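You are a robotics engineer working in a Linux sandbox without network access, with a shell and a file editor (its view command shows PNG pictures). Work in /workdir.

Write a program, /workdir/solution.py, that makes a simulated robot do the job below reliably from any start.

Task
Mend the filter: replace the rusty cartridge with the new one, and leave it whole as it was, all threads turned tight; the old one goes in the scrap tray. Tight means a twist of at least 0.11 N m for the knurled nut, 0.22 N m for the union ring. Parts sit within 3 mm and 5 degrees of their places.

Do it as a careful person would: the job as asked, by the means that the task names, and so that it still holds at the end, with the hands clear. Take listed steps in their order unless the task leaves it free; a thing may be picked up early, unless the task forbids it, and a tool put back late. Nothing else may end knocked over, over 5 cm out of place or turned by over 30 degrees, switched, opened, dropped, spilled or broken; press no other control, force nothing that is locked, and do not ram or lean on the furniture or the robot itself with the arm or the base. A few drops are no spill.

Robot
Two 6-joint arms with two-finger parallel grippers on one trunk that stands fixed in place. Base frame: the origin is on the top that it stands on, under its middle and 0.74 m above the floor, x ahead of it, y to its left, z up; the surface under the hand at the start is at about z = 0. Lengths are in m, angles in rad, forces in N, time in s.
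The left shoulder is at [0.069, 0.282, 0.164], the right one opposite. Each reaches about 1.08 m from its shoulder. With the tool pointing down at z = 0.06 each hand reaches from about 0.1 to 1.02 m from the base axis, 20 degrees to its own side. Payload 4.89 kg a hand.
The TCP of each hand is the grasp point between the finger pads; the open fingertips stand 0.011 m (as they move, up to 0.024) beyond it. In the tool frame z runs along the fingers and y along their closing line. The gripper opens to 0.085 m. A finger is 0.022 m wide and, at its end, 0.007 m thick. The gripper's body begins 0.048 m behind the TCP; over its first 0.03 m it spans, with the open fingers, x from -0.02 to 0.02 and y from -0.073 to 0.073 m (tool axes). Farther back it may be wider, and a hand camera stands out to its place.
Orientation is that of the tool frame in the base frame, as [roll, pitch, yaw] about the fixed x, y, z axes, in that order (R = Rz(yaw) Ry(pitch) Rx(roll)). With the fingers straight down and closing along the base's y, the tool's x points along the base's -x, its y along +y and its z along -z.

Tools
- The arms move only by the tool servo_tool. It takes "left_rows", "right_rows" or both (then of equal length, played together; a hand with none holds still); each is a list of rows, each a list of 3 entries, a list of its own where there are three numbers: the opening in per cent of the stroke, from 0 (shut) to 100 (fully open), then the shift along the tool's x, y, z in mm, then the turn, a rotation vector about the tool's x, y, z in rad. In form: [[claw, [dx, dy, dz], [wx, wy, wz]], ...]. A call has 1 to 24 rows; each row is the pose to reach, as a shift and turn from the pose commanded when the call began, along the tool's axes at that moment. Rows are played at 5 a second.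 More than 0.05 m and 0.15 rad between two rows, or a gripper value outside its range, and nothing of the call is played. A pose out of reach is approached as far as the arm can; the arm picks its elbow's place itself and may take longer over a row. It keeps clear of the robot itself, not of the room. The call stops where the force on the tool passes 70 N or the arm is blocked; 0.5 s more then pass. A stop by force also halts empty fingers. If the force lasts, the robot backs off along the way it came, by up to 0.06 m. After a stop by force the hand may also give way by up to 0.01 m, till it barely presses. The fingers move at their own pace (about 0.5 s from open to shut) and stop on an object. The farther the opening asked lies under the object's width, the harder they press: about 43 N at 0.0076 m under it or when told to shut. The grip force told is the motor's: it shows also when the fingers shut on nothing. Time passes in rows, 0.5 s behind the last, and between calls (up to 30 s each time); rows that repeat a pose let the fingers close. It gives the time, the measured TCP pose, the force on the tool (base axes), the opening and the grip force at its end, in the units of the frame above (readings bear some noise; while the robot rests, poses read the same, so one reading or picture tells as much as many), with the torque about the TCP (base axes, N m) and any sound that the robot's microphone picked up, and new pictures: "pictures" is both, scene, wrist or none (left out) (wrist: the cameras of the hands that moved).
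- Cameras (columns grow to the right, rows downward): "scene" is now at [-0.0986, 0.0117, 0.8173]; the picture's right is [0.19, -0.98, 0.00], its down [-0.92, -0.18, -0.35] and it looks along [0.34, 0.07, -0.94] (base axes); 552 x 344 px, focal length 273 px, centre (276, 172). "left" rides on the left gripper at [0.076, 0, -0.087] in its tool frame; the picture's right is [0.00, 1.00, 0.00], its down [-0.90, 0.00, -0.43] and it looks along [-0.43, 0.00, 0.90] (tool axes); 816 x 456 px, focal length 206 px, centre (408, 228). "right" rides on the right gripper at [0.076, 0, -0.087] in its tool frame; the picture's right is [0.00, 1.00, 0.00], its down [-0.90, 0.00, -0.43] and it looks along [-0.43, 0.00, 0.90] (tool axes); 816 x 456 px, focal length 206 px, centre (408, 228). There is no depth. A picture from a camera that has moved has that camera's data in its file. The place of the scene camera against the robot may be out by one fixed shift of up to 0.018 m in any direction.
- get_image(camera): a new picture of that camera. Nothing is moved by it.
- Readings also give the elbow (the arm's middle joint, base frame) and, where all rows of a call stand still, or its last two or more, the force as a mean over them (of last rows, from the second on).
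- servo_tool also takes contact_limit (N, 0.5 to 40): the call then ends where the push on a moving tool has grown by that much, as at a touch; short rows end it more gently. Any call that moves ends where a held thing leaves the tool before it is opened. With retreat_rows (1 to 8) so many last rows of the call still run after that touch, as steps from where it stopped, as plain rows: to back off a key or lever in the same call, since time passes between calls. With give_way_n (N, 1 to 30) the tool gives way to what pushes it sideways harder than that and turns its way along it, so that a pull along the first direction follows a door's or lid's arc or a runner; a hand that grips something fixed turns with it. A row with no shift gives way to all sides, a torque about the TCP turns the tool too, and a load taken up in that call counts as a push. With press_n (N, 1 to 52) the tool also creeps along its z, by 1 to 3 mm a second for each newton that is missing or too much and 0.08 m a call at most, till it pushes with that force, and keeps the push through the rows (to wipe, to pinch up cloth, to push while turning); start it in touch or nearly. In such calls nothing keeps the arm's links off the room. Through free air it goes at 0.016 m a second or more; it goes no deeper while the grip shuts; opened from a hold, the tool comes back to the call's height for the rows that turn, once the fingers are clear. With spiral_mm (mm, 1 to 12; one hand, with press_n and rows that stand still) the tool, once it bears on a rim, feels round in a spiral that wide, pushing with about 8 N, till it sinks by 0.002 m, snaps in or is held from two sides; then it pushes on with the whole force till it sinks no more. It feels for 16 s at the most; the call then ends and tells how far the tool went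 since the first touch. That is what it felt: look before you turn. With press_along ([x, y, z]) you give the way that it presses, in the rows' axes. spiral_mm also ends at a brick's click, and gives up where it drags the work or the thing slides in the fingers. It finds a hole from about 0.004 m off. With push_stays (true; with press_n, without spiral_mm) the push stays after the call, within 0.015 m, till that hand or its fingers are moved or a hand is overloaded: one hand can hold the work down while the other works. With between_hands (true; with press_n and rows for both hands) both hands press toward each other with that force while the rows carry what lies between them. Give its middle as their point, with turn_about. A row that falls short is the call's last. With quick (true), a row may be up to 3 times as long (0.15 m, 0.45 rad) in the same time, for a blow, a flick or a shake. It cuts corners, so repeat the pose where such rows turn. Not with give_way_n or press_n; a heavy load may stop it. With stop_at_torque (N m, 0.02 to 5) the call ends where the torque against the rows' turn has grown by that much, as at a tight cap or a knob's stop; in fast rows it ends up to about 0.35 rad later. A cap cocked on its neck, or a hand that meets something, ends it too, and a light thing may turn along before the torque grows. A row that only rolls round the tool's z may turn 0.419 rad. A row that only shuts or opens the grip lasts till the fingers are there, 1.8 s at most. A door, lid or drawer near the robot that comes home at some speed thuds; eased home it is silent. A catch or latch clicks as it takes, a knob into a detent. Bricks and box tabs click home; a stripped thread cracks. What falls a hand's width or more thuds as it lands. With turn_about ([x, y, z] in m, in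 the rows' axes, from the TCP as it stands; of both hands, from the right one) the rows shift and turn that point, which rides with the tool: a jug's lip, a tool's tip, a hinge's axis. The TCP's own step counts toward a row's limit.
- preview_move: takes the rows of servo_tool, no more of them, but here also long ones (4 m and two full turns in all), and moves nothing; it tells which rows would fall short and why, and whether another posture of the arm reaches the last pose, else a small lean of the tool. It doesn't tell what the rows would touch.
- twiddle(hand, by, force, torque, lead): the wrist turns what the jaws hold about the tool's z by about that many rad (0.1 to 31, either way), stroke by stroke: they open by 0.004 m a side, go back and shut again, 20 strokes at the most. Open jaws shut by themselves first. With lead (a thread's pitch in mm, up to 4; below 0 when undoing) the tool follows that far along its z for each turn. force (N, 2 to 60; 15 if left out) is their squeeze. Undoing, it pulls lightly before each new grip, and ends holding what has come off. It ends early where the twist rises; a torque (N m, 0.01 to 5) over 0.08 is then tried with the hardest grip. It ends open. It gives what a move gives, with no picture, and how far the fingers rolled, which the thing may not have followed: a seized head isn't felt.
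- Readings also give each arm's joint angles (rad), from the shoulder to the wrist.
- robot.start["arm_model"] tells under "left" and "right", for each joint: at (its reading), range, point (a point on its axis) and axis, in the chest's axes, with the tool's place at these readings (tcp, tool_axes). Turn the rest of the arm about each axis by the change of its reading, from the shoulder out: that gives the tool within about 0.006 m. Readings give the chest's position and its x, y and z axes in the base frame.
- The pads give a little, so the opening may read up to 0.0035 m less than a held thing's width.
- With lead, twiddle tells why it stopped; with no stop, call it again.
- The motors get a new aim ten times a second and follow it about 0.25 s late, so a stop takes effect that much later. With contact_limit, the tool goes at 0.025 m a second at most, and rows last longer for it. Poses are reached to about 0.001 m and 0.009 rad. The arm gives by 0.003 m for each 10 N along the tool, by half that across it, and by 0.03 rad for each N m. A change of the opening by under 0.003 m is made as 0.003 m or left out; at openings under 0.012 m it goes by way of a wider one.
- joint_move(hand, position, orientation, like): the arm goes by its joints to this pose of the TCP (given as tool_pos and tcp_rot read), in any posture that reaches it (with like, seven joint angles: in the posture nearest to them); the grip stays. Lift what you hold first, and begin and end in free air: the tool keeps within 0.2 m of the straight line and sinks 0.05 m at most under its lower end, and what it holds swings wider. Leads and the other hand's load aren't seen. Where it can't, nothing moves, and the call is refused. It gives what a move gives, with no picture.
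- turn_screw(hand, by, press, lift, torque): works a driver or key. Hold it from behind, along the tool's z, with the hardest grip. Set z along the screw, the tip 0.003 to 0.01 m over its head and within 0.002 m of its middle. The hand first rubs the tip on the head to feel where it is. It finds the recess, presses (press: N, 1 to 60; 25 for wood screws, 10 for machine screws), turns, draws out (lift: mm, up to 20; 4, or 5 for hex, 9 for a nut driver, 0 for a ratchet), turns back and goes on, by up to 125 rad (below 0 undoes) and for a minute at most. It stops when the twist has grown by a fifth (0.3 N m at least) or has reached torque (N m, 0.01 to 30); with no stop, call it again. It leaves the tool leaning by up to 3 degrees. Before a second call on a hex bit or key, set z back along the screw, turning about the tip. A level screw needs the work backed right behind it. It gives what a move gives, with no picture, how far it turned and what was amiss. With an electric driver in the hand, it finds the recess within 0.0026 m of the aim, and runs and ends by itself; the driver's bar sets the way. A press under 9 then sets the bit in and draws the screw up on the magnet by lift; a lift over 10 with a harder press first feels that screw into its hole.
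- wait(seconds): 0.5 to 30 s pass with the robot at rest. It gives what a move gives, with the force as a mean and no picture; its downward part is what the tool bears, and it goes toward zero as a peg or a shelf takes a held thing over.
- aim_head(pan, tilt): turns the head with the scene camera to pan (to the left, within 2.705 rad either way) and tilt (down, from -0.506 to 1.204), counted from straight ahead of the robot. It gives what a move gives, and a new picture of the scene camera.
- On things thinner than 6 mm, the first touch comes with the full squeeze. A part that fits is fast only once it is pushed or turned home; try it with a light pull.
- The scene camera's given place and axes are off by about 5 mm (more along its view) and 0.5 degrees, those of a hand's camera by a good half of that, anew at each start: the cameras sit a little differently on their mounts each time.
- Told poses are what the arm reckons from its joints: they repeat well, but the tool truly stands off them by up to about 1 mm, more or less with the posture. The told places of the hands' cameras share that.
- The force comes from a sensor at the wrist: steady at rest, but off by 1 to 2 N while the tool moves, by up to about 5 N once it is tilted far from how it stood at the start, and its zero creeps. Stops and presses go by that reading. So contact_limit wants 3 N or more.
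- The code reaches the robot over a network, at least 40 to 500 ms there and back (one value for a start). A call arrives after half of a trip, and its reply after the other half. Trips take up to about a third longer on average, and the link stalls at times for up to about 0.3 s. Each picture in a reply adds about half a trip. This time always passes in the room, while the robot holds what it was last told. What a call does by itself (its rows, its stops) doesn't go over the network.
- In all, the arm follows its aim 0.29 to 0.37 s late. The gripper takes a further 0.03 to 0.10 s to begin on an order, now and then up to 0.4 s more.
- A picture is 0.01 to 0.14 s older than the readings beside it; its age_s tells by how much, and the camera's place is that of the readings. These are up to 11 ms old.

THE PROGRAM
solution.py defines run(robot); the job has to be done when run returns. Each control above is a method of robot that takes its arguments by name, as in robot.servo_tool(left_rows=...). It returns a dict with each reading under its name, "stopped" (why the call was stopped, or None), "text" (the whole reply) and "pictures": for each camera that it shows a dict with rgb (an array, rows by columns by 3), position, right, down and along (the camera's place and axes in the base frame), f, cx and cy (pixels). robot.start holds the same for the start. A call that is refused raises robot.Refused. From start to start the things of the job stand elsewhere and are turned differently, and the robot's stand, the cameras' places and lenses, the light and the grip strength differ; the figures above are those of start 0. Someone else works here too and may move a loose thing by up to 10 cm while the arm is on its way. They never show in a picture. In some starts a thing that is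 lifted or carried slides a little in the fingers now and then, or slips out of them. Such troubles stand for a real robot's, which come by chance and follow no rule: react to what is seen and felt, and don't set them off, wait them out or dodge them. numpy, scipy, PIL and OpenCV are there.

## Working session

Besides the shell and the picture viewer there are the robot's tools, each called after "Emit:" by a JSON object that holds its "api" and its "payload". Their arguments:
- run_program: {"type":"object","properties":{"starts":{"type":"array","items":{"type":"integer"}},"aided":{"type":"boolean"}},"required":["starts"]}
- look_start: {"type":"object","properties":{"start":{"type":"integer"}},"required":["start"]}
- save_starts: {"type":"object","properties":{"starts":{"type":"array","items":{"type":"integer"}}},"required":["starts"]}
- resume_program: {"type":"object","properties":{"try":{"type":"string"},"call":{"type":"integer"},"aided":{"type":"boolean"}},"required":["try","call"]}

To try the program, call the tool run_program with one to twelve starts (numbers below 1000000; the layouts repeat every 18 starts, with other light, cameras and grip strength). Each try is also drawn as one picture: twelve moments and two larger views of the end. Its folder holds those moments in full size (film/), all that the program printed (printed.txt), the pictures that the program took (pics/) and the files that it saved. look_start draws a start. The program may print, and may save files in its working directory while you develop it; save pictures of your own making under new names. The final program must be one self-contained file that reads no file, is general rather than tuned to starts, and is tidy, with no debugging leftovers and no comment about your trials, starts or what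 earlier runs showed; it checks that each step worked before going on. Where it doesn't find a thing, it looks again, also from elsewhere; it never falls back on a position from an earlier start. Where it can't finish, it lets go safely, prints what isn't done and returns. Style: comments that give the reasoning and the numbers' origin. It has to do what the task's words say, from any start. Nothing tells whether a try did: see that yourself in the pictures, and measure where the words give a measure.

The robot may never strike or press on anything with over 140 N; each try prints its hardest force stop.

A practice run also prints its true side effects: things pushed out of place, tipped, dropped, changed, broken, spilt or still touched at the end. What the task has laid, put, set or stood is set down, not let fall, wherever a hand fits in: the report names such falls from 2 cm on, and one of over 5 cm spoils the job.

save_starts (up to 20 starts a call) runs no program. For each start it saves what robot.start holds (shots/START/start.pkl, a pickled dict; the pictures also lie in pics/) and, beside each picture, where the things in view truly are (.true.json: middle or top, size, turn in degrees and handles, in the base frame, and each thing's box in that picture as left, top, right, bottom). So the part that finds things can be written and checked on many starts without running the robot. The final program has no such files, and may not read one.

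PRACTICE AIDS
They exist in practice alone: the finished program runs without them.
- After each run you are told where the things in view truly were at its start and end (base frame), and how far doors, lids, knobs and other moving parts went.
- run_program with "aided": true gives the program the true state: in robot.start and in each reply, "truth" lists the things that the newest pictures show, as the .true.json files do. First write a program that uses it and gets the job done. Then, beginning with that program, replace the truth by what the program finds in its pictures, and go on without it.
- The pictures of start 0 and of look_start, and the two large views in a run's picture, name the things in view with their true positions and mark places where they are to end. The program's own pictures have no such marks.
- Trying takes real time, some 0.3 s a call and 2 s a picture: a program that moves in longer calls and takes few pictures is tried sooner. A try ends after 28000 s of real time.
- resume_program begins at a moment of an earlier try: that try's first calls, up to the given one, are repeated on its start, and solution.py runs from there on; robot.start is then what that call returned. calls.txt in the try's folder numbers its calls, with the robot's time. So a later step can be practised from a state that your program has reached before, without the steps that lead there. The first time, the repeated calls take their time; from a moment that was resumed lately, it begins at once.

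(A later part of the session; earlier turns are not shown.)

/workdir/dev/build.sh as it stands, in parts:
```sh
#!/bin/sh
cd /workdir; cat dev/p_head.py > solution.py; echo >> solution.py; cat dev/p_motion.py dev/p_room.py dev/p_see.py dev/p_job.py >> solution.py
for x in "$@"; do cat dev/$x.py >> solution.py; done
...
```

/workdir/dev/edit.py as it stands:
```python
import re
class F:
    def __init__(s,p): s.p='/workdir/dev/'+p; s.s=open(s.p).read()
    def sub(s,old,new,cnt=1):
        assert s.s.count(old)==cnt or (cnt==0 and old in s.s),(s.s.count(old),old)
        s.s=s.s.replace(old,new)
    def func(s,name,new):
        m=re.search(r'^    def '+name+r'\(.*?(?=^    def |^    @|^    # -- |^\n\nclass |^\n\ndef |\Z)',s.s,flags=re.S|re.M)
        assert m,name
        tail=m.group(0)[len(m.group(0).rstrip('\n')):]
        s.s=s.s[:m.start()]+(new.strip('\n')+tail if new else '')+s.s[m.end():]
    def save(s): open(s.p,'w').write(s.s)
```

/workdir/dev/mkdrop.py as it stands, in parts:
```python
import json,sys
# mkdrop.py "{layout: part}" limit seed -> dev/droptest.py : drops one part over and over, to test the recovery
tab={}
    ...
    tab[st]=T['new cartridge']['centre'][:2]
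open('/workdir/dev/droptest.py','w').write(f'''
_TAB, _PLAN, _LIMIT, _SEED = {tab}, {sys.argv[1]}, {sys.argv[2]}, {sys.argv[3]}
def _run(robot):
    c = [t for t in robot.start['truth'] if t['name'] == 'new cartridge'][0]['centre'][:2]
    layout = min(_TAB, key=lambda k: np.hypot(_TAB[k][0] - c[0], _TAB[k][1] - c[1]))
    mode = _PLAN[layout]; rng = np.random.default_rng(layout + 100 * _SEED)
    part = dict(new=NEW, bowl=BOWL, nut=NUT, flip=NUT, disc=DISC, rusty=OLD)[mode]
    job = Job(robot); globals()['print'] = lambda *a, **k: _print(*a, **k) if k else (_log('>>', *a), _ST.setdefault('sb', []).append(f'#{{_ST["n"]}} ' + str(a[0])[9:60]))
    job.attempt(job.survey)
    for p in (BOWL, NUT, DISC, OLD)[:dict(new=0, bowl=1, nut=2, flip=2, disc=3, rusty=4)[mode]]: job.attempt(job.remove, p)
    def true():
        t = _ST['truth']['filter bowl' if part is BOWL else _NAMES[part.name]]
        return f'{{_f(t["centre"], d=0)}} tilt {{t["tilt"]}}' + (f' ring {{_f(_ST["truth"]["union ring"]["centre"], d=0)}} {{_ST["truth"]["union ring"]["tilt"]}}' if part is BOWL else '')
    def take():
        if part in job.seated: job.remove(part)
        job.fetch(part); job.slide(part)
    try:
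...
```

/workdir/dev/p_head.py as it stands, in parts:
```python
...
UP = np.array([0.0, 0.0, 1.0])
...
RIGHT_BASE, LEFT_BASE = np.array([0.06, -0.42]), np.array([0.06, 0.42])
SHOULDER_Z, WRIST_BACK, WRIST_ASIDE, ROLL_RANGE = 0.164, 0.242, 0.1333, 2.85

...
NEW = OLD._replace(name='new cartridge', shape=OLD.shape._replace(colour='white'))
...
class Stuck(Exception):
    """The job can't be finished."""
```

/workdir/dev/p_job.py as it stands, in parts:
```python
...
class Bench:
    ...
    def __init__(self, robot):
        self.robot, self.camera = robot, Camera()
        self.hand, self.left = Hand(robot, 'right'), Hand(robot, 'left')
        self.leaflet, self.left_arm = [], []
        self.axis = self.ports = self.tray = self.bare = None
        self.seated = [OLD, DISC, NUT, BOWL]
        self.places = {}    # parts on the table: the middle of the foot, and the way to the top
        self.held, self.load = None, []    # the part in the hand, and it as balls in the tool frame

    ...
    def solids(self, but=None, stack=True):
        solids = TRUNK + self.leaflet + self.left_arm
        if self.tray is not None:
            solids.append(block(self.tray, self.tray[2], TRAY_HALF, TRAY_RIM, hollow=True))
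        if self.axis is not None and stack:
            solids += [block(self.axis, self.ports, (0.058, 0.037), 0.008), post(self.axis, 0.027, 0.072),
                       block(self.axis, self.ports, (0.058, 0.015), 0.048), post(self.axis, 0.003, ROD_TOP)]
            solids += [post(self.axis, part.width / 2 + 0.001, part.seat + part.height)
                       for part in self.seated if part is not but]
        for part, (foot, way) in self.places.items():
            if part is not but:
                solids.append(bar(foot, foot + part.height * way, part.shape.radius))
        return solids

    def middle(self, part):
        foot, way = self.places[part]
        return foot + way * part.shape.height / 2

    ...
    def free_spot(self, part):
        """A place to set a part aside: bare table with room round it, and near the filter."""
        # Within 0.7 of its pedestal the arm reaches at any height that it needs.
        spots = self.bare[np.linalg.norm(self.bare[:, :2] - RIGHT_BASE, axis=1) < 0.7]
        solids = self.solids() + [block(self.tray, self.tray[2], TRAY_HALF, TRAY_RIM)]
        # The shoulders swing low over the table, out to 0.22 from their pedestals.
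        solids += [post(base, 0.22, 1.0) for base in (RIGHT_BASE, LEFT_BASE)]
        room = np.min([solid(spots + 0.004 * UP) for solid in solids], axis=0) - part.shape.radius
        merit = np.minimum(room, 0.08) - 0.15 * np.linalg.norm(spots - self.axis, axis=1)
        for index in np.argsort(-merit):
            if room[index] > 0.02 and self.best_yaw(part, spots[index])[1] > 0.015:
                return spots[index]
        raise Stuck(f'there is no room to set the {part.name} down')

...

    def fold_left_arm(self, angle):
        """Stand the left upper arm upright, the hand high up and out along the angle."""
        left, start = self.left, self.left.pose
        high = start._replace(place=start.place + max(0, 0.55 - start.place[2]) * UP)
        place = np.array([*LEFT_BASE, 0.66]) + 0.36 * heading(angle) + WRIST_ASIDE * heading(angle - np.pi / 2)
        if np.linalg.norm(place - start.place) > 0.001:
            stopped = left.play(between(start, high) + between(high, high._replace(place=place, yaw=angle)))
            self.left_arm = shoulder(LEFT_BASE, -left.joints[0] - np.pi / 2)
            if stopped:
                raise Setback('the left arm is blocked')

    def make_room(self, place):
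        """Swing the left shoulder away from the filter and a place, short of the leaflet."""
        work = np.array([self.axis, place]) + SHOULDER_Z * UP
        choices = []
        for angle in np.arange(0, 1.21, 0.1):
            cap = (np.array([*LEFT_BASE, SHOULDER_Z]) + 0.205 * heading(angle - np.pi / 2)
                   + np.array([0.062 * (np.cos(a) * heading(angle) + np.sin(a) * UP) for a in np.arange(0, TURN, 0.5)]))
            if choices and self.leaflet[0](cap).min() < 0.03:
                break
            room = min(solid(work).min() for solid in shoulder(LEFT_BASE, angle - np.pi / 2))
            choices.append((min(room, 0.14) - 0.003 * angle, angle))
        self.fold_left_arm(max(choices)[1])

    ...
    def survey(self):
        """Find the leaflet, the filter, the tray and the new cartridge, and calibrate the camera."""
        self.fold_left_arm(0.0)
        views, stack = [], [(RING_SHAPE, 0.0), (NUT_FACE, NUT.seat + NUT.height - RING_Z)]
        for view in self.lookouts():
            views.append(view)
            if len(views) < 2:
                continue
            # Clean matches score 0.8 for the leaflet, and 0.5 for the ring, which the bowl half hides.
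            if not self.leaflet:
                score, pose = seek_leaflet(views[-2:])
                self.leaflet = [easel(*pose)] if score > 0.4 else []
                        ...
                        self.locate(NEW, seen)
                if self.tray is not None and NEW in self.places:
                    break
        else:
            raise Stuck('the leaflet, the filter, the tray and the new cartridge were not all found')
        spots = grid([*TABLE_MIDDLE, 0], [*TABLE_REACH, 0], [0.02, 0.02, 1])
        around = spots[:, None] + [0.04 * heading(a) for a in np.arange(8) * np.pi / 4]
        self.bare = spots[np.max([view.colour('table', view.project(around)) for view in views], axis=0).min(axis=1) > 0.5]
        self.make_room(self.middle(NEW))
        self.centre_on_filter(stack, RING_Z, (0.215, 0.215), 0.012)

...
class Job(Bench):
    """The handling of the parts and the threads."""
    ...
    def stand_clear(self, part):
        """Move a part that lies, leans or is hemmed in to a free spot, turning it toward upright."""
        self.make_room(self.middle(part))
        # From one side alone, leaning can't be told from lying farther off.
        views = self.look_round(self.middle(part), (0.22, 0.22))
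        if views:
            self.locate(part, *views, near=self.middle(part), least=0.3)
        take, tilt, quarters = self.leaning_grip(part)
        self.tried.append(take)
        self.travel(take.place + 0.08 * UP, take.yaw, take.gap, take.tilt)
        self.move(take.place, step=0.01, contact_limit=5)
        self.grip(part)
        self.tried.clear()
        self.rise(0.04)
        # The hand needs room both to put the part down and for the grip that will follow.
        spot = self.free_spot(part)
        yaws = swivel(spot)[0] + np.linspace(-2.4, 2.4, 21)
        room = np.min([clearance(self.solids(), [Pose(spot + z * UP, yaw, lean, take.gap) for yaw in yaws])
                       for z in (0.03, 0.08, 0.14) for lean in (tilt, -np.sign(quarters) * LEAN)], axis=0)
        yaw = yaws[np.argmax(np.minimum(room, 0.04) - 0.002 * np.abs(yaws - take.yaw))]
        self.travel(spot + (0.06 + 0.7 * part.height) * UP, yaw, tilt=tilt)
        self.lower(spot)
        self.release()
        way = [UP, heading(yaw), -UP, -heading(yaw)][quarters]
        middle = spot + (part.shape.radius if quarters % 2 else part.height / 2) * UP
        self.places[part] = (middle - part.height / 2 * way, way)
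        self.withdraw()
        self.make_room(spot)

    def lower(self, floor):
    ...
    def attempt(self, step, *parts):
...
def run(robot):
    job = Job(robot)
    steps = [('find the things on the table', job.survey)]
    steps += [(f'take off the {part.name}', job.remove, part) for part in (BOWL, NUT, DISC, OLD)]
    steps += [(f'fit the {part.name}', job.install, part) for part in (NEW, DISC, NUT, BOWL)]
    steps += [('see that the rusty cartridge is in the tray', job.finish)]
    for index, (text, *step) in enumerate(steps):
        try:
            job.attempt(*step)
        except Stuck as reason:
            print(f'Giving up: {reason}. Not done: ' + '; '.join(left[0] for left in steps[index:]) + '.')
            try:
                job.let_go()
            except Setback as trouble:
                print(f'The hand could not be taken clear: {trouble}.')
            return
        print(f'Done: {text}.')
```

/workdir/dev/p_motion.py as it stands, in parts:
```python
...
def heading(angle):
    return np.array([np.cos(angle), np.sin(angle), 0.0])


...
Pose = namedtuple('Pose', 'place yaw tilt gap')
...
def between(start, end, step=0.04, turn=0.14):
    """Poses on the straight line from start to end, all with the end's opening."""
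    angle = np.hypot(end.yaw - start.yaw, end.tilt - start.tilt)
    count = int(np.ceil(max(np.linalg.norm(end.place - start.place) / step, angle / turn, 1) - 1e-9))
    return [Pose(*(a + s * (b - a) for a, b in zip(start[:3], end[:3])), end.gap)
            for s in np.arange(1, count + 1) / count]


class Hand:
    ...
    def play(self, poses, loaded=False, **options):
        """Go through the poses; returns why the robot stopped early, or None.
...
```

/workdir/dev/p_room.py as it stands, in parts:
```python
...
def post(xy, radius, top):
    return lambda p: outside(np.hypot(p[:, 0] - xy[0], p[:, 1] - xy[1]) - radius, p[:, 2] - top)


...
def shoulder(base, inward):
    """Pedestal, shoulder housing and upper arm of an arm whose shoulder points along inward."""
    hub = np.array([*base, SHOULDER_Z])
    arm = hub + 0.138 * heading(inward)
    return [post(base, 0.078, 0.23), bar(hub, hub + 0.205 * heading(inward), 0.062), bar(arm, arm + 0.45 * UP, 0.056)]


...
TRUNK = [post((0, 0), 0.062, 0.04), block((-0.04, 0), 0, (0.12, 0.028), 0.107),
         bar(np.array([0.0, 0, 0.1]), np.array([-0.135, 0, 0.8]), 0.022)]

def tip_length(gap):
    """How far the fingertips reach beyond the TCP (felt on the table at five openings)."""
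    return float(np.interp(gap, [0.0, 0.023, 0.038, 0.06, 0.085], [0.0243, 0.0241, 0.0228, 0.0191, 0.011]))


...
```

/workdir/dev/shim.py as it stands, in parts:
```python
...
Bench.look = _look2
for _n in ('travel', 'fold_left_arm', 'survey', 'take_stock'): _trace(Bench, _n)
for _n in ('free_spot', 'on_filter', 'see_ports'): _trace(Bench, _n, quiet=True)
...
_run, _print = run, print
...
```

View /workdir/m0.png

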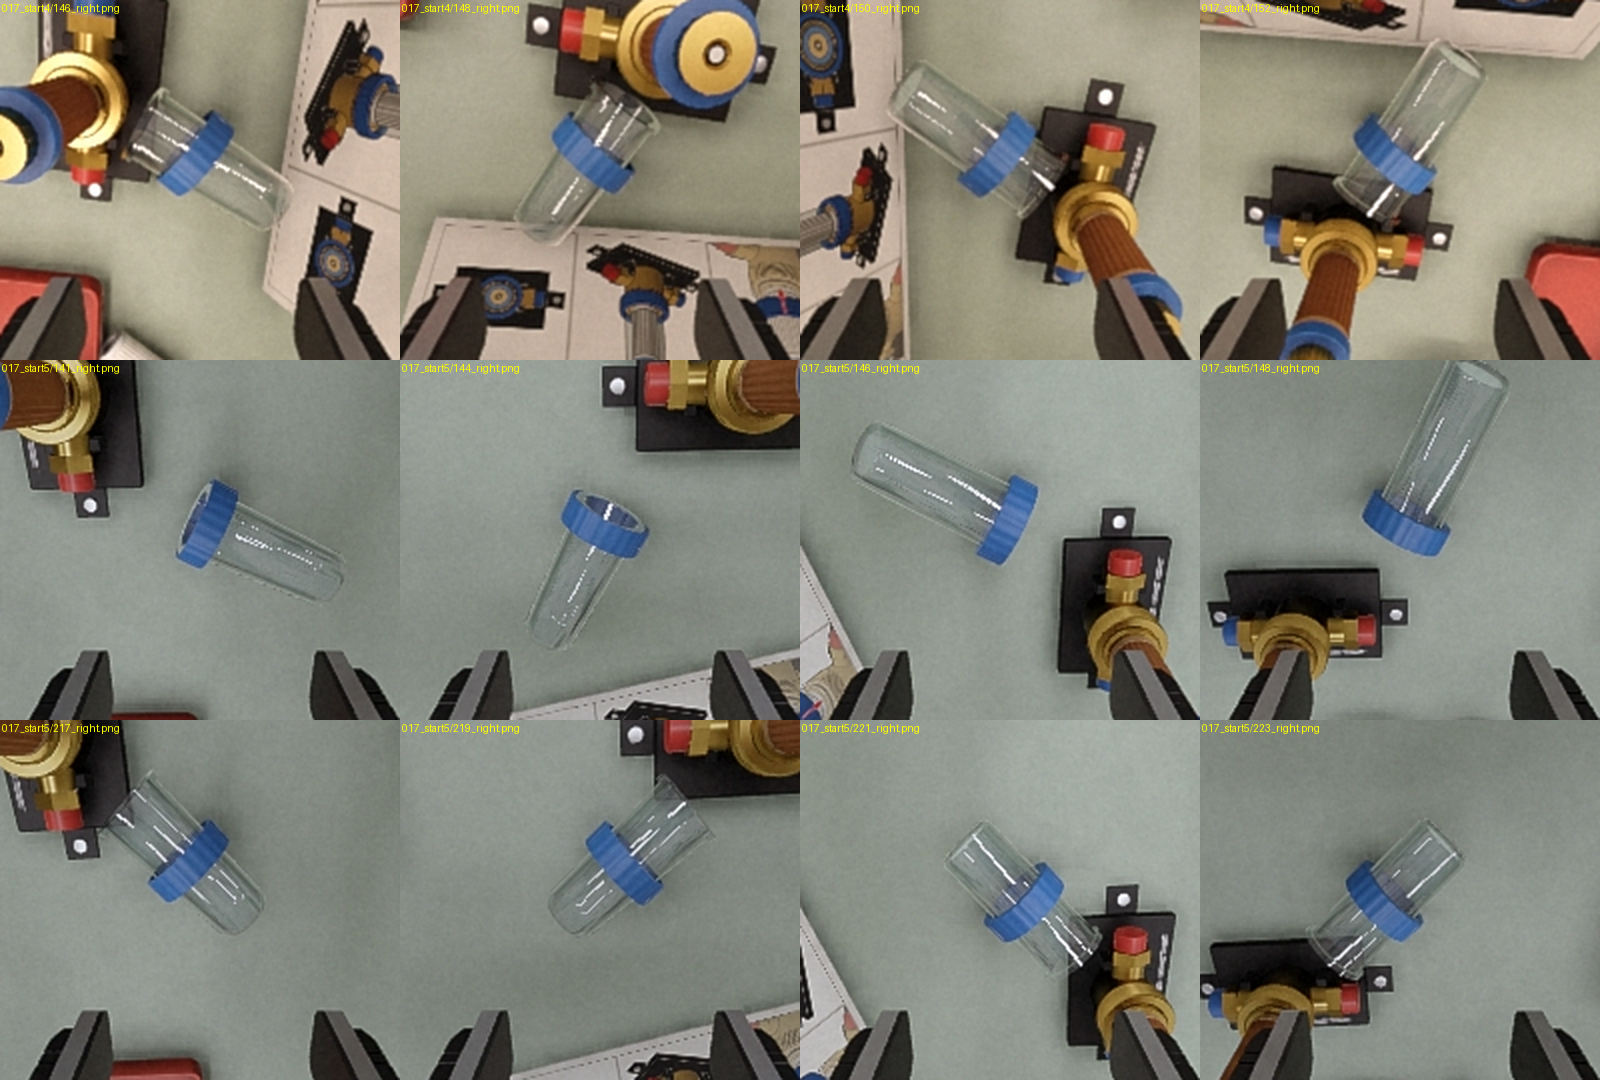

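```bash
cd /workdir && python - <<'E'
import sys; sys.path.insert(0,'/workdir/dev')
from edit import F
f=F('p_job.py')
f.func('fold_left_arm','''
    def park_left_arm(self):
        """Stretch the left arm upward and swing it round to the rear, for its shoulder juts out over
        the table. With the hand this near its own axis, it passes the head with 0.04 to spare."""
        start, gap = self.left.pose, self.left.pose.gap
        arc = [Pose(np.array([*LEFT_BASE, 0.7]) + 0.26 * heading(a) + WRIST_ASIDE * heading(a - np.pi / 2), a, 0.0, gap)
               for a in np.linspace(0, PARKED, 21)]
        high = start._replace(place=start.place + max(0, 0.55 - start.place[2]) * UP)
        if self.left.play(between(start, high) + between(high, arc[0]) + arc[1:]):
            raise Stuck('the left arm is blocked')
''')
f.func('make_room','')
f.sub("        self.leaflet, self.left_arm = [], []\n","        self.leaflet = []\n")
f.sub("solids = TRUNK + self.leaflet + self.left_arm","solids = TRUNK + LEFT_ARM + self.leaflet")
f.sub("        self.fold_left_arm(0.0)\n","")
f.sub("        self.make_room(self.middle(NEW))\n","")
f.sub("        self.make_room(self.middle(part))\n","")
f.sub("        self.make_room(spot)\n","")
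f.sub("""        # The shoulders swing low over the table, out to 0.22 from their pedestals.
        solids += [post(base, 0.22, 1.0) for base in (RIGHT_BASE, LEFT_BASE)]
""","""        # The right shoulder swings low over the table, out to 0.22 from its pedestal.
        solids.append(post(RIGHT_BASE, 0.22, 1.0))
""")
f.sub("""    steps = [('find the things on the table', job.survey)]""","""    steps = [('park the left arm', job.park_left_arm), ('find the things on the table', job.survey)]""")
f.save()
f=F('p_room.py')
f.sub("""def tip_length(gap):""","""LEFT_ARM = shoulder(LEFT_BASE, PARKED - np.pi / 2)


def tip_length(gap):""")
f.sub("""0.022)]


LEFT_ARM""","""0.022)]
LEFT_ARM""")
f.save()
f=F('p_head.py')
f.sub("""SHOULDER_Z, WRIST_BACK""","""PARKED = -2.4    # the bearing of the left forearm at which its shoulder points away from the table
SHOULDER_Z, WRIST_BACK""")
f.save()
f=F('shim.py'); f.sub("'fold_left_arm'","'park_left_arm'"); f.save()
f=F('mkdrop.py'); f.sub("    job.attempt(job.survey)","    job.park_left_arm(); job.attempt(job.survey)"); f.save()
E
cat > dev/exp.py <<'E'

def _run(robot):
    job = Job(robot); job.park_left_arm()
    _print(job.left.pos, job.left.joints)
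    robot.aim_head(pan=1.7, tilt=0.5)
E
dev/build.sh shim exp
```

```text
1434 solution.py
```

Emit:
{"api": "run_program", "payload": {"starts": [0,5,16]}}

```text
start 0: the program ran to its end; ended at 10 s after 3 calls; force stops 0; side effects: none; picture: runs/018_start0/film.png
truly, at the start (base frame, m): new cartridge middle [0.227, -0.025, 0.038], turned -11.0 degrees; end disc middle [0.19, 0.15, 0.15], turned -90.0 degrees; filter bowl middle [0.19, 0.15, 0.122], turned -90.0 degrees; knurled nut middle [0.19, 0.15, 0.161], turned -90.0 degrees; union ring middle [0.19, 0.15, 0.065], turned -90.0 degrees; rusty cartridge middle [0.19, 0.15, 0.109], turned -90.0 degrees; scrap tray top [0.21, -0.18, 0.004], turned -90.0 degrees; leaflet middle [0.436, 0.163, 0.133], turned -87.0 degrees
truly, at the end (base frame, m): new cartridge middle [0.227, -0.025, 0.038], turned -11.0 degrees; union ring middle [0.19, 0.15, 0.065], turned -90.0 degrees; scrap tray top [0.21, -0.18, 0.004], turned -90.0 degrees; leaflet middle [0.436, 0.163, 0.133], turned -87.0 degrees
[-0.2219  0.3426  0.7001] [2.403, -0.021, 0.0, 0.468, 0.445, 1.576, 0.002]
end #3 t=10

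start 5: the program ran to its end; ended at 10 s after 3 calls; force stops 0; side effects: none; picture: runs/018_start5/film.png
truly, at the start (base frame, m): new cartridge middle [0.054, -0.092, 0.038], turned 110.0 degrees; end disc middle [0.19, 0.05, 0.15], turned -90.0 degrees; filter bowl middle [0.19, 0.05, 0.122], turned -90.0 degrees; knurled nut middle [0.19, 0.05, 0.161], turned -90.0 degrees; union ring middle [0.19, 0.05, 0.065], turned -90.0 degrees; rusty cartridge middle [0.19, 0.05, 0.109], turned -90.0 degrees; scrap tray top [0.21, -0.28, 0.004], turned -90.0 degrees; leaflet middle [0.505, 0.078, 0.133], turned -75.0 degrees
truly, at the end (base frame, m): end disc middle [0.19, 0.05, 0.15], turned -90.0 degrees; filter bowl middle [0.19, 0.05, 0.122], turned -90.0 degrees; knurled nut middle [0.19, 0.05, 0.161], turned -90.0 degrees; union ring middle [0.19, 0.05, 0.065], turned -90.0 degrees; rusty cartridge middle [0.19, 0.05, 0.109], turned -90.0 degrees; scrap tray top [0.21, -0.28, 0.004], turned -90.0 degrees
[-0.2214  0.3426  0.7007] [2.396, -0.023, 0.0, 0.469, 0.447, 1.571, 0.0]
end #3 t=10

start 16: the program ran to its end; ended at 11 s after 3 calls; force stops 0; side effects: none; picture: runs/018_start16/film.png
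truly, at the start (base frame, m): new cartridge middle [0.077, 0.067, 0.038], turned 69.0 degrees; end disc middle [0.14, 0.15, 0.15], turned -90.0 degrees; filter bowl middle [0.14, 0.15, 0.122], turned -90.0 degrees; knurled nut middle [0.14, 0.15, 0.161], turned -90.0 degrees; union ring middle [0.14, 0.15, 0.065], turned -90.0 degrees; rusty cartridge middle [0.14, 0.15, 0.109], turned -90.0 degrees; scrap tray top [0.13, -0.077, 0.004], turned 83.0 degrees; leaflet middle [0.394, 0.267, 0.133], turned -69.0 degrees; scrap tray middle [0.13, -0.077, 0.013], turned 83.0 degrees
truly, at the end (base frame, m): union ring middle [0.14, 0.15, 0.065], turned -90.0 degrees; leaflet middle [0.394, 0.267, 0.133], turned -69.0 degrees; scrap tray middle [0.13, -0.077, 0.013], turned 83.0 degrees
[-0.2216  0.3425  0.6998] [2.402, -0.017, 0.0, 0.464, 0.442, 1.578, 0.002]
end #3 t=10
```

```bash
cd /workdir && wc -l dev/*.py && cat dev/build.sh
```

```text
   172 dev/a1.py
    78 dev/base.py
    25 dev/c1.py
    36 dev/c2.py
    42 dev/droptest.py
    13 dev/e1.py
    33 dev/e2.py
    17 dev/e3.py
    23 dev/e4.py
    48 dev/e5.py
    26 dev/e6.py
    12 dev/edit.py
     5 dev/exp.py
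    17 dev/inject.py
    22 dev/lib.py
    49 dev/mkdrop.py
    24 dev/mkinject.py
    23 dev/mock.py
    20 dev/mont.py
    34 dev/offline.py
   113 dev/old_motion.py
    98 dev/old_room.py
    82 dev/p_head.py
   765 dev/p_job.py
    98 dev/p_motion.py
   111 dev/p_room.py
   243 dev/p_see.py
     3 dev/pic.py
    22 dev/plan.py
     9 dev/rep.py
    16 dev/replay_survey.py
   129 dev/shim.py
    13 dev/t1.py
     9 dev/tr.py
    12 dev/util.py
    23 dev/v1.py
    14 dev/v2.py
    21 dev/v3.py
  2500 total
#!/bin/sh
cd /workdir; cat dev/p_head.py > solution.py; echo >> solution.py; cat dev/p_motion.py dev/p_room.py dev/p_see.py dev/p_job.py >> solution.py
for x in "$@"; do cat dev/$x.py >> solution.py; done
python -c "import ast;ast.parse(open('/workdir/solution.py').read())"; wc -l solution.py
```

```bash
cd /workdir && cat dev/p_head.py dev/p_motion.py dev/p_room.py
```

```text
"""Replace the cartridge of the shower filter.

The filter is screwed to the table, so the right hand does all the work and the left arm is only
folded away. The parts come off as the leaflet shows them: union ring, bowl, knurled nut, end disc,
cartridge. They go back in reverse. Everything is located with the right hand's camera, by fitting
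the known shapes of the parts to the pictures. Lengths are in m, angles in rad, forces in N.
"""
from collections import namedtuple

import cv2
import numpy as np
from scipy.optimize import least_squares
from scipy.spatial.transform import Rotation

UP = np.array([0.0, 0.0, 1.0])
TURN = 2 * np.pi

# The robot, from its arm model. The last joint turns 3.05 rad either way; a little is kept spare.
STROKE = 0.085
RIGHT_BASE, LEFT_BASE = np.array([0.06, -0.42]), np.array([0.06, 0.42])
PARKED = -2.4    # the bearing of the left forearm at which its shoulder points away from the table
SHOULDER_Z, WRIST_BACK, WRIST_ASIDE, ROLL_RANGE = 0.164, 0.242, 0.1333, 2.85

# The part of the table that is searched, and the sizes of the things on it.
TABLE_MIDDLE, TABLE_REACH = (0.29, 0.02), (0.33, 0.46)
LEAFLET_WIDTH, LEAFLET_DEPTH, LEAFLET_HEIGHT, LEAFLET_LEAN = 0.42, 0.195, 0.265, np.radians(24)
TRAY_HALF, TRAY_RIM, TRAY_FLOOR = (0.065, 0.055), 0.025, 0.004
ROD_TOP = 0.165

# A cylinder as the camera sees it.
Shape = namedtuple('Shape', 'colour radius height')
RING_SHAPE = Shape('blue', 0.0294, 0.018)
# On the filter the nut's side mirrors the blue disc, so there only its top face is used.
NUT_FACE = Shape('warm', 0.0113, 0.0)

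# shape: what is looked for, level with the part's foot; width: between the shut fingers;
# seat: height of the foot on the filter; grip: height of the TCP over the foot. The fingertips
# reach 0.024 beyond the TCP, so the nut and the disc are held with the tips 0.002 over their foot.
# The clear bowl is found by the union ring, which rides on its flange and comes off with it.
Part = namedtuple('Part', 'name shape width height seat grip')
BOWL = Part('bowl', RING_SHAPE, 0.044, 0.112, 0.066, 0.094)
NUT = Part('knurled nut', Shape('warm', 0.0113, 0.012), 0.0225, 0.012, 0.155, 0.026)
DISC = Part('end disc', Shape('blue', 0.017, 0.009), 0.033, 0.009, 0.146, 0.0255)
OLD = Part('rusty cartridge', Shape('warm', 0.015, 0.075), 0.0297, 0.075, 0.071, 0.074)
NEW = OLD._replace(name='new cartridge', shape=OLD.shape._replace(colour='white'))
PARTS = (BOWL, OLD, NEW, DISC, NUT)
RING_Z, RING_HANGS = 0.065, 0.010

# Both threads are right-handed and come free after the same travel.
# point: the point in the tool frame that is kept on the filter's axis, at height z when tight;
# yaws: the range for the hand, counted from the arm's first joint; sweep: the longest stroke;
# pace, slow, nudge: the turn per row when running, near the seat and when tightening;
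# twist: what the task asks; firm: what is aimed at, well over that and well under what makes
# the fingers slip (0.3 on the nut, 1 on the ring). The bowl is in the way of a hand from above,
# so the ring is taken from the side, steeply enough for camera and fingers to pass over the ports.
Thread = namedtuple('Thread', 'name width pitch z tilt point yaws sweep pace slow nudge twist firm')
NUT_THREAD = Thread('knurled nut', 0.0225, 0.001, 0.161, 0.0, (0, 0, 0.020), (-ROLL_RANGE, ROLL_RANGE),
                    2 * ROLL_RANGE, 0.41, 0.15, 0.06, 0.11, 0.18)
RING_THREAD = Thread('union ring', 0.0587, 0.002, 0.067, np.radians(50), (-0.003, 0, 0.010), (-0.5, 1.6),
                     1.25, 0.13, 0.05, 0.04, 0.22, 0.45)
THREADS = {NUT: NUT_THREAD, BOWL: RING_THREAD}
TRAVEL = 0.006

# Openings, counted from a part's width. The fingers press hardest from 0.0076 under it.
WIDE, AJAR, SHUT = 0.022, 0.014, -0.010
# From this far above its grip the hand clears any of the parts.
HOVER = 0.06
# Leaning any farther, the hand's camera would touch the table before the fingers do.
LEAN = np.pi / 4
# Where the hand looks at the table from, as (x, y, yaw), with the fingers above the leaflet's top.
LOOKOUTS = [(0.24, -0.08, 0.0), (0.24, 0.14, 0.0), (0.16, 0.1, np.pi), (0.16, -0.15, np.pi),
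            (0.4, -0.2, 0.0), (0.36, 0.0, np.pi / 2), (0.24, 0.22, np.pi / 2), (0.45, 0.2, np.pi)]
LOOKOUT_Z = 0.34


class Setback(Exception):
    """A step went wrong in a way that a fresh look and another attempt may put right."""


class Stuck(Exception):
    """The job can't be finished."""

# ---------------------------------------------------------------- moving a hand

def heading(angle):
    return np.array([np.cos(angle), np.sin(angle), 0.0])


def attitude(yaw, tilt=0.0):
    """Tool axes, fingers down. At yaw 0 the camera is on the -x side and looks toward +x;
    a tilt leans the fingertips the way the camera looks."""
    turn = Rotation.from_euler('z', yaw).as_matrix()
    return turn @ np.diag([-1.0, 1.0, -1.0]) @ Rotation.from_euler('y', -tilt).as_matrix()


def wrap(angle):
    return (angle + np.pi) % TURN - np.pi


Pose = namedtuple('Pose', 'place yaw tilt gap')
SHORT = 'out of reach'


def between(start, end, step=0.04, turn=0.14):
    """Poses on the straight line from start to end, all with the end's opening."""
    angle = np.hypot(end.yaw - start.yaw, end.tilt - start.tilt)
    count = int(np.ceil(max(np.linalg.norm(end.place - start.place) / step, angle / turn, 1) - 1e-9))
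    return [Pose(*(a + s * (b - a) for a, b in zip(start[:3], end[:3])), end.gap)
            for s in np.arange(1, count + 1) / count]


class Hand:
    """One arm. Rows count from the commanded pose, which is never told, so it is reckoned here:
    pose is what was asked for, aim and axes are where the command is believed to lie."""

    def __init__(self, robot, name):
        self.robot, self.name = robot, name
        self.read(robot.start)
        self.pose = Pose(self.pos, 0.0, 0.0, min(self.width, STROKE))
        self.take_bearings(0.0, 0.0)

    def read(self, reply):
        def get(key):
            return reply.get(f'{self.name}_{key}')
        self.pos = np.array(get('tool_pos'))
        self.rot = Rotation.from_euler('xyz', get('tcp_rot')).as_matrix()
        self.force = np.array(get('mean force') or get('contact_force'))
        self.torque = np.array(get('ft_torque'))
        self.width, self.joints = get('grip_width'), get('joint angles')

    def take_bearings(self, yaw, tilt):
        """Start afresh from the readings, given the yaw and the tilt that the hand roughly has."""
        felt = np.arctan2(-self.rot[2, 0], -self.rot[2, 2])
        tilt = tilt if abs(felt - tilt) < 0.06 else felt
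        if tilt == 0:
            # With the fingers down, the first and last joints tell the yaw's whole turns.
            yaw = (self.joints[0] - self.joints[6]) * (1 if self.name == 'right' else -1)
        yaw += wrap(np.arctan2(-self.rot[0, 1], self.rot[1, 1]) - yaw)
        self.pose, self.aim, self.axes = Pose(self.pos, yaw, tilt, self.pose.gap), self.pos, self.rot

    def play(self, poses, loaded=False, **options):
        """Go through the poses; returns why the robot stopped early, or None.
        loaded: the hand is bound to something fixed, so its readings are off the command."""
        for first in range(0, len(poses), 24):
            part = poses[first:first + 24]
            # Pure rolls may be longer than other turns, and may add up to more than half a turn.
            rolls = all(p.tilt == 0 for p in [self.pose] + part) and abs(part[-1].yaw - self.pose.yaw) > 0.1
            turns = [np.array([0, 0, self.pose.yaw - p.yaw]) if rolls
                     else Rotation.from_matrix(self.axes.T @ attitude(p.yaw, p.tilt)).as_rotvec() for p in part]
            rows = [[float(np.clip(100 * p.gap / STROKE, 0, 100)), (1000 * (p.place - self.aim) @ self.axes).tolist(),
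                     turn.tolist()] for p, turn in zip(part, turns)]
            try:
                reply = self.robot.servo_tool(**{f'{self.name}_rows': rows}, **options)
            except self.robot.Refused as refusal:
                self.take_bearings(self.pose.yaw, self.pose.tilt)
                raise Setback(f'a move was refused ({refusal})')
            self.read(reply)
            self.pose, self.aim = part[-1], part[-1].place
            self.axes = self.axes @ Rotation.from_rotvec(turns[-1]).as_matrix()
            shift, turn = self.pos - self.aim, Rotation.from_matrix(self.axes.T @ self.rot).as_rotvec()
            # In free air the readings scatter round the command by up to 1 mm and 0.009 rad.
            shifted, turned = np.linalg.norm(shift) > 0.002, np.linalg.norm(turn) > 0.012
            short = not loaded and (np.linalg.norm(shift) > 0.008 or np.linalg.norm(turn) > 0.06)
            if reply['stopped'] or short or 'press_n' in options:
                # The command now lies about where the tool has got to.
                self.pose, self.aim = self.pose._replace(place=self.pos), self.pos
                if turned:
                    self.take_bearings(part[len(part) // 2].yaw, part[-1].tilt)
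                return reply['stopped'] or (SHORT if short else None)
            if not loaded:
                # Part of a small difference is believed, and all of one that is more than scatter.
                self.aim = self.aim + shift * (1.0 if shifted else 0.5)
                self.axes = self.axes @ Rotation.from_rotvec(turn * (1.0 if turned else 0.3)).as_matrix()
        return None

    def twist(self, axis):
        """The torque on the hand about a vertical axis, against a clockwise turn."""
        return self.torque[2] + np.cross(self.pos - axis, self.force)[2]


# ---------------------------------------------------------------- room for the arm
# A solid is a function that gives the distance of points from it, negative inside.

def outside(*gaps):
    """Distance from a convex solid, given how far a point lies beyond each of its faces."""
    gaps = np.array(gaps)
    return np.linalg.norm(np.maximum(gaps, 0), axis=0) + np.minimum(gaps.max(axis=0), 0)


def post(xy, radius, top):
    return lambda p: outside(np.hypot(p[:, 0] - xy[0], p[:, 1] - xy[1]) - radius, p[:, 2] - top)


def block(xy, yaw, half, top, hollow=False):
    def distance(p):
        d = p - [xy[0], xy[1], 0]
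        sides = np.abs(d @ heading(yaw)) - half[0], np.abs(d @ heading(yaw + np.pi / 2)) - half[1]
        if hollow:
            sides = (np.abs(np.maximum(*sides) + 0.002) - 0.002,)
        return outside(*sides, p[:, 2] - top)
    return distance


def bar(a, b, radius):
    """A cylinder with flat ends from a to b."""
    length = np.linalg.norm(b - a)
    way = (b - a) / length

    def distance(p):
        along = (p - a) @ way
        return outside(np.linalg.norm(p - a - along[:, None] * way, axis=1) - radius, -along, along - length)
    return distance


def easel(x, y, facing):
    """The leaflet: a board that leans back from its foot edge, and its prop."""
    def distance(p):
        d = p - [x, y, 0]
        behind = -d @ heading(facing)
        return outside(np.abs(d @ heading(facing + np.pi / 2)) - LEAFLET_WIDTH / 2,
                       p[:, 2] * np.sin(LEAFLET_LEAN) - behind * np.cos(LEAFLET_LEAN),
                       behind - LEAFLET_DEPTH, p[:, 2] - LEAFLET_HEIGHT)
    return distance


def shoulder(base, inward):
    """Pedestal, shoulder housing and upper arm of an arm whose shoulder points along inward."""
    hub = np.array([*base, SHOULDER_Z])
    arm = hub + 0.138 * heading(inward)
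    return [post(base, 0.078, 0.23), bar(hub, hub + 0.205 * heading(inward), 0.062), bar(arm, arm + 0.45 * UP, 0.056)]


# The trunk, triangulated from the hand camera: foot, bracket and camera mast.
TRUNK = [post((0, 0), 0.062, 0.04), block((-0.04, 0), 0, (0.12, 0.028), 0.107),
         bar(np.array([0.0, 0, 0.1]), np.array([-0.135, 0, 0.8]), 0.022)]
LEFT_ARM = shoulder(LEFT_BASE, PARKED - np.pi / 2)


def tip_length(gap):
    """How far the fingertips reach beyond the TCP (felt on the table at five openings)."""
    return float(np.interp(gap, [0.0, 0.023, 0.038, 0.06, 0.085], [0.0243, 0.0241, 0.0228, 0.0191, 0.011]))


def overlap(part):
    """How far down a held part the fingers reach, which is how far it can slide and stay held."""
    return part.height - part.grip + tip_length(part.width)


def gripper_balls(gap):
    """The gripper as balls (x, y, z, radius) in the tool frame."""
    tip = tip_length(gap)
    balls = [(0, 0, -0.068, 0.022)] + [(0, 0, z, 0.04) for z in (-0.105, -0.135, -0.17, -0.205)]
    for s in (-1, 1):
        balls += [(x, s * (gap / 2 + 0.004), tip - 0.005, 0.006) for x in (-0.006, 0.006)]
        balls += [(0, s * (gap / 2 + 0.007), tip - 0.022, 0.013), (0, s * (gap / 2 + 0.012), tip - 0.045, 0.018),
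                  (0, s * (0.04 + 0.15 * gap), -0.062, 0.022), (0, s * 0.04, -0.09, 0.022)]
    return balls


def swivel(place, axes=attitude(0.0)):
    """The right arm's first joint for a tool pose, and the middle of its wrist."""
    wrist = place - WRIST_BACK * axes[:, 2]
    d = wrist[:2] - RIGHT_BASE
    return np.arctan2(d[1], d[0]) - np.arcsin(min(1.0, WRIST_ASIDE / np.hypot(*d))), wrist


def clearance(solids, poses, load=()):
    """For each pose, the least distance of the right hand, its wrist and the balls of its load
    from the solids, from the arm's own shoulder and from the ends of its joints' ranges."""
    points, radii, own = [], [], []
    for place, yaw, tilt, gap in poses:
        axes = attitude(yaw, tilt)
        balls = np.array([(0.076, 0, -0.087, 0.02), (0.05, 0, -0.10, 0.02), *gripper_balls(gap), *load])
        hand = place + balls[:, :3] @ axes.T
        first, wrist = swivel(place, axes)
        inward = heading(first + np.pi / 2)
        back = np.cross(inward, axes[:, 2])
        back /= np.linalg.norm(back)
        links = [wrist + s * back for s in (-0.02, 0.04, 0.1)]
        links += [wrist + 0.1 * back - s * inward for s in (-0.02, 0.05, 0.1, 0.14)]
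        # The elbow's range keeps the forearm's end between 0.15 and 0.81 from the shoulder.
        span = np.linalg.norm(links[2] - [*RIGHT_BASE, SHOULDER_Z] - WRIST_ASIDE * inward)
        own.append(min(span - 0.15, 0.81 - span, np.hypot(*(wrist[:2] - RIGHT_BASE)) - WRIST_ASIDE - 0.04,
                       1.0 if abs(first - yaw) < ROLL_RANGE + 0.1 else -1.0,
                       *((solid(hand) - balls[:, 3]).min() for solid in shoulder(RIGHT_BASE, first + np.pi / 2)[:2])))
        points.append(np.vstack([hand, links]))
        radii.append(np.r_[balls[:, 3], [0.045] * len(links)])
    points, radii = np.vstack(points), np.array(radii)
    return np.min([own] + [(solid(points).reshape(radii.shape) - radii).min(axis=1) for solid in solids], axis=0)
```

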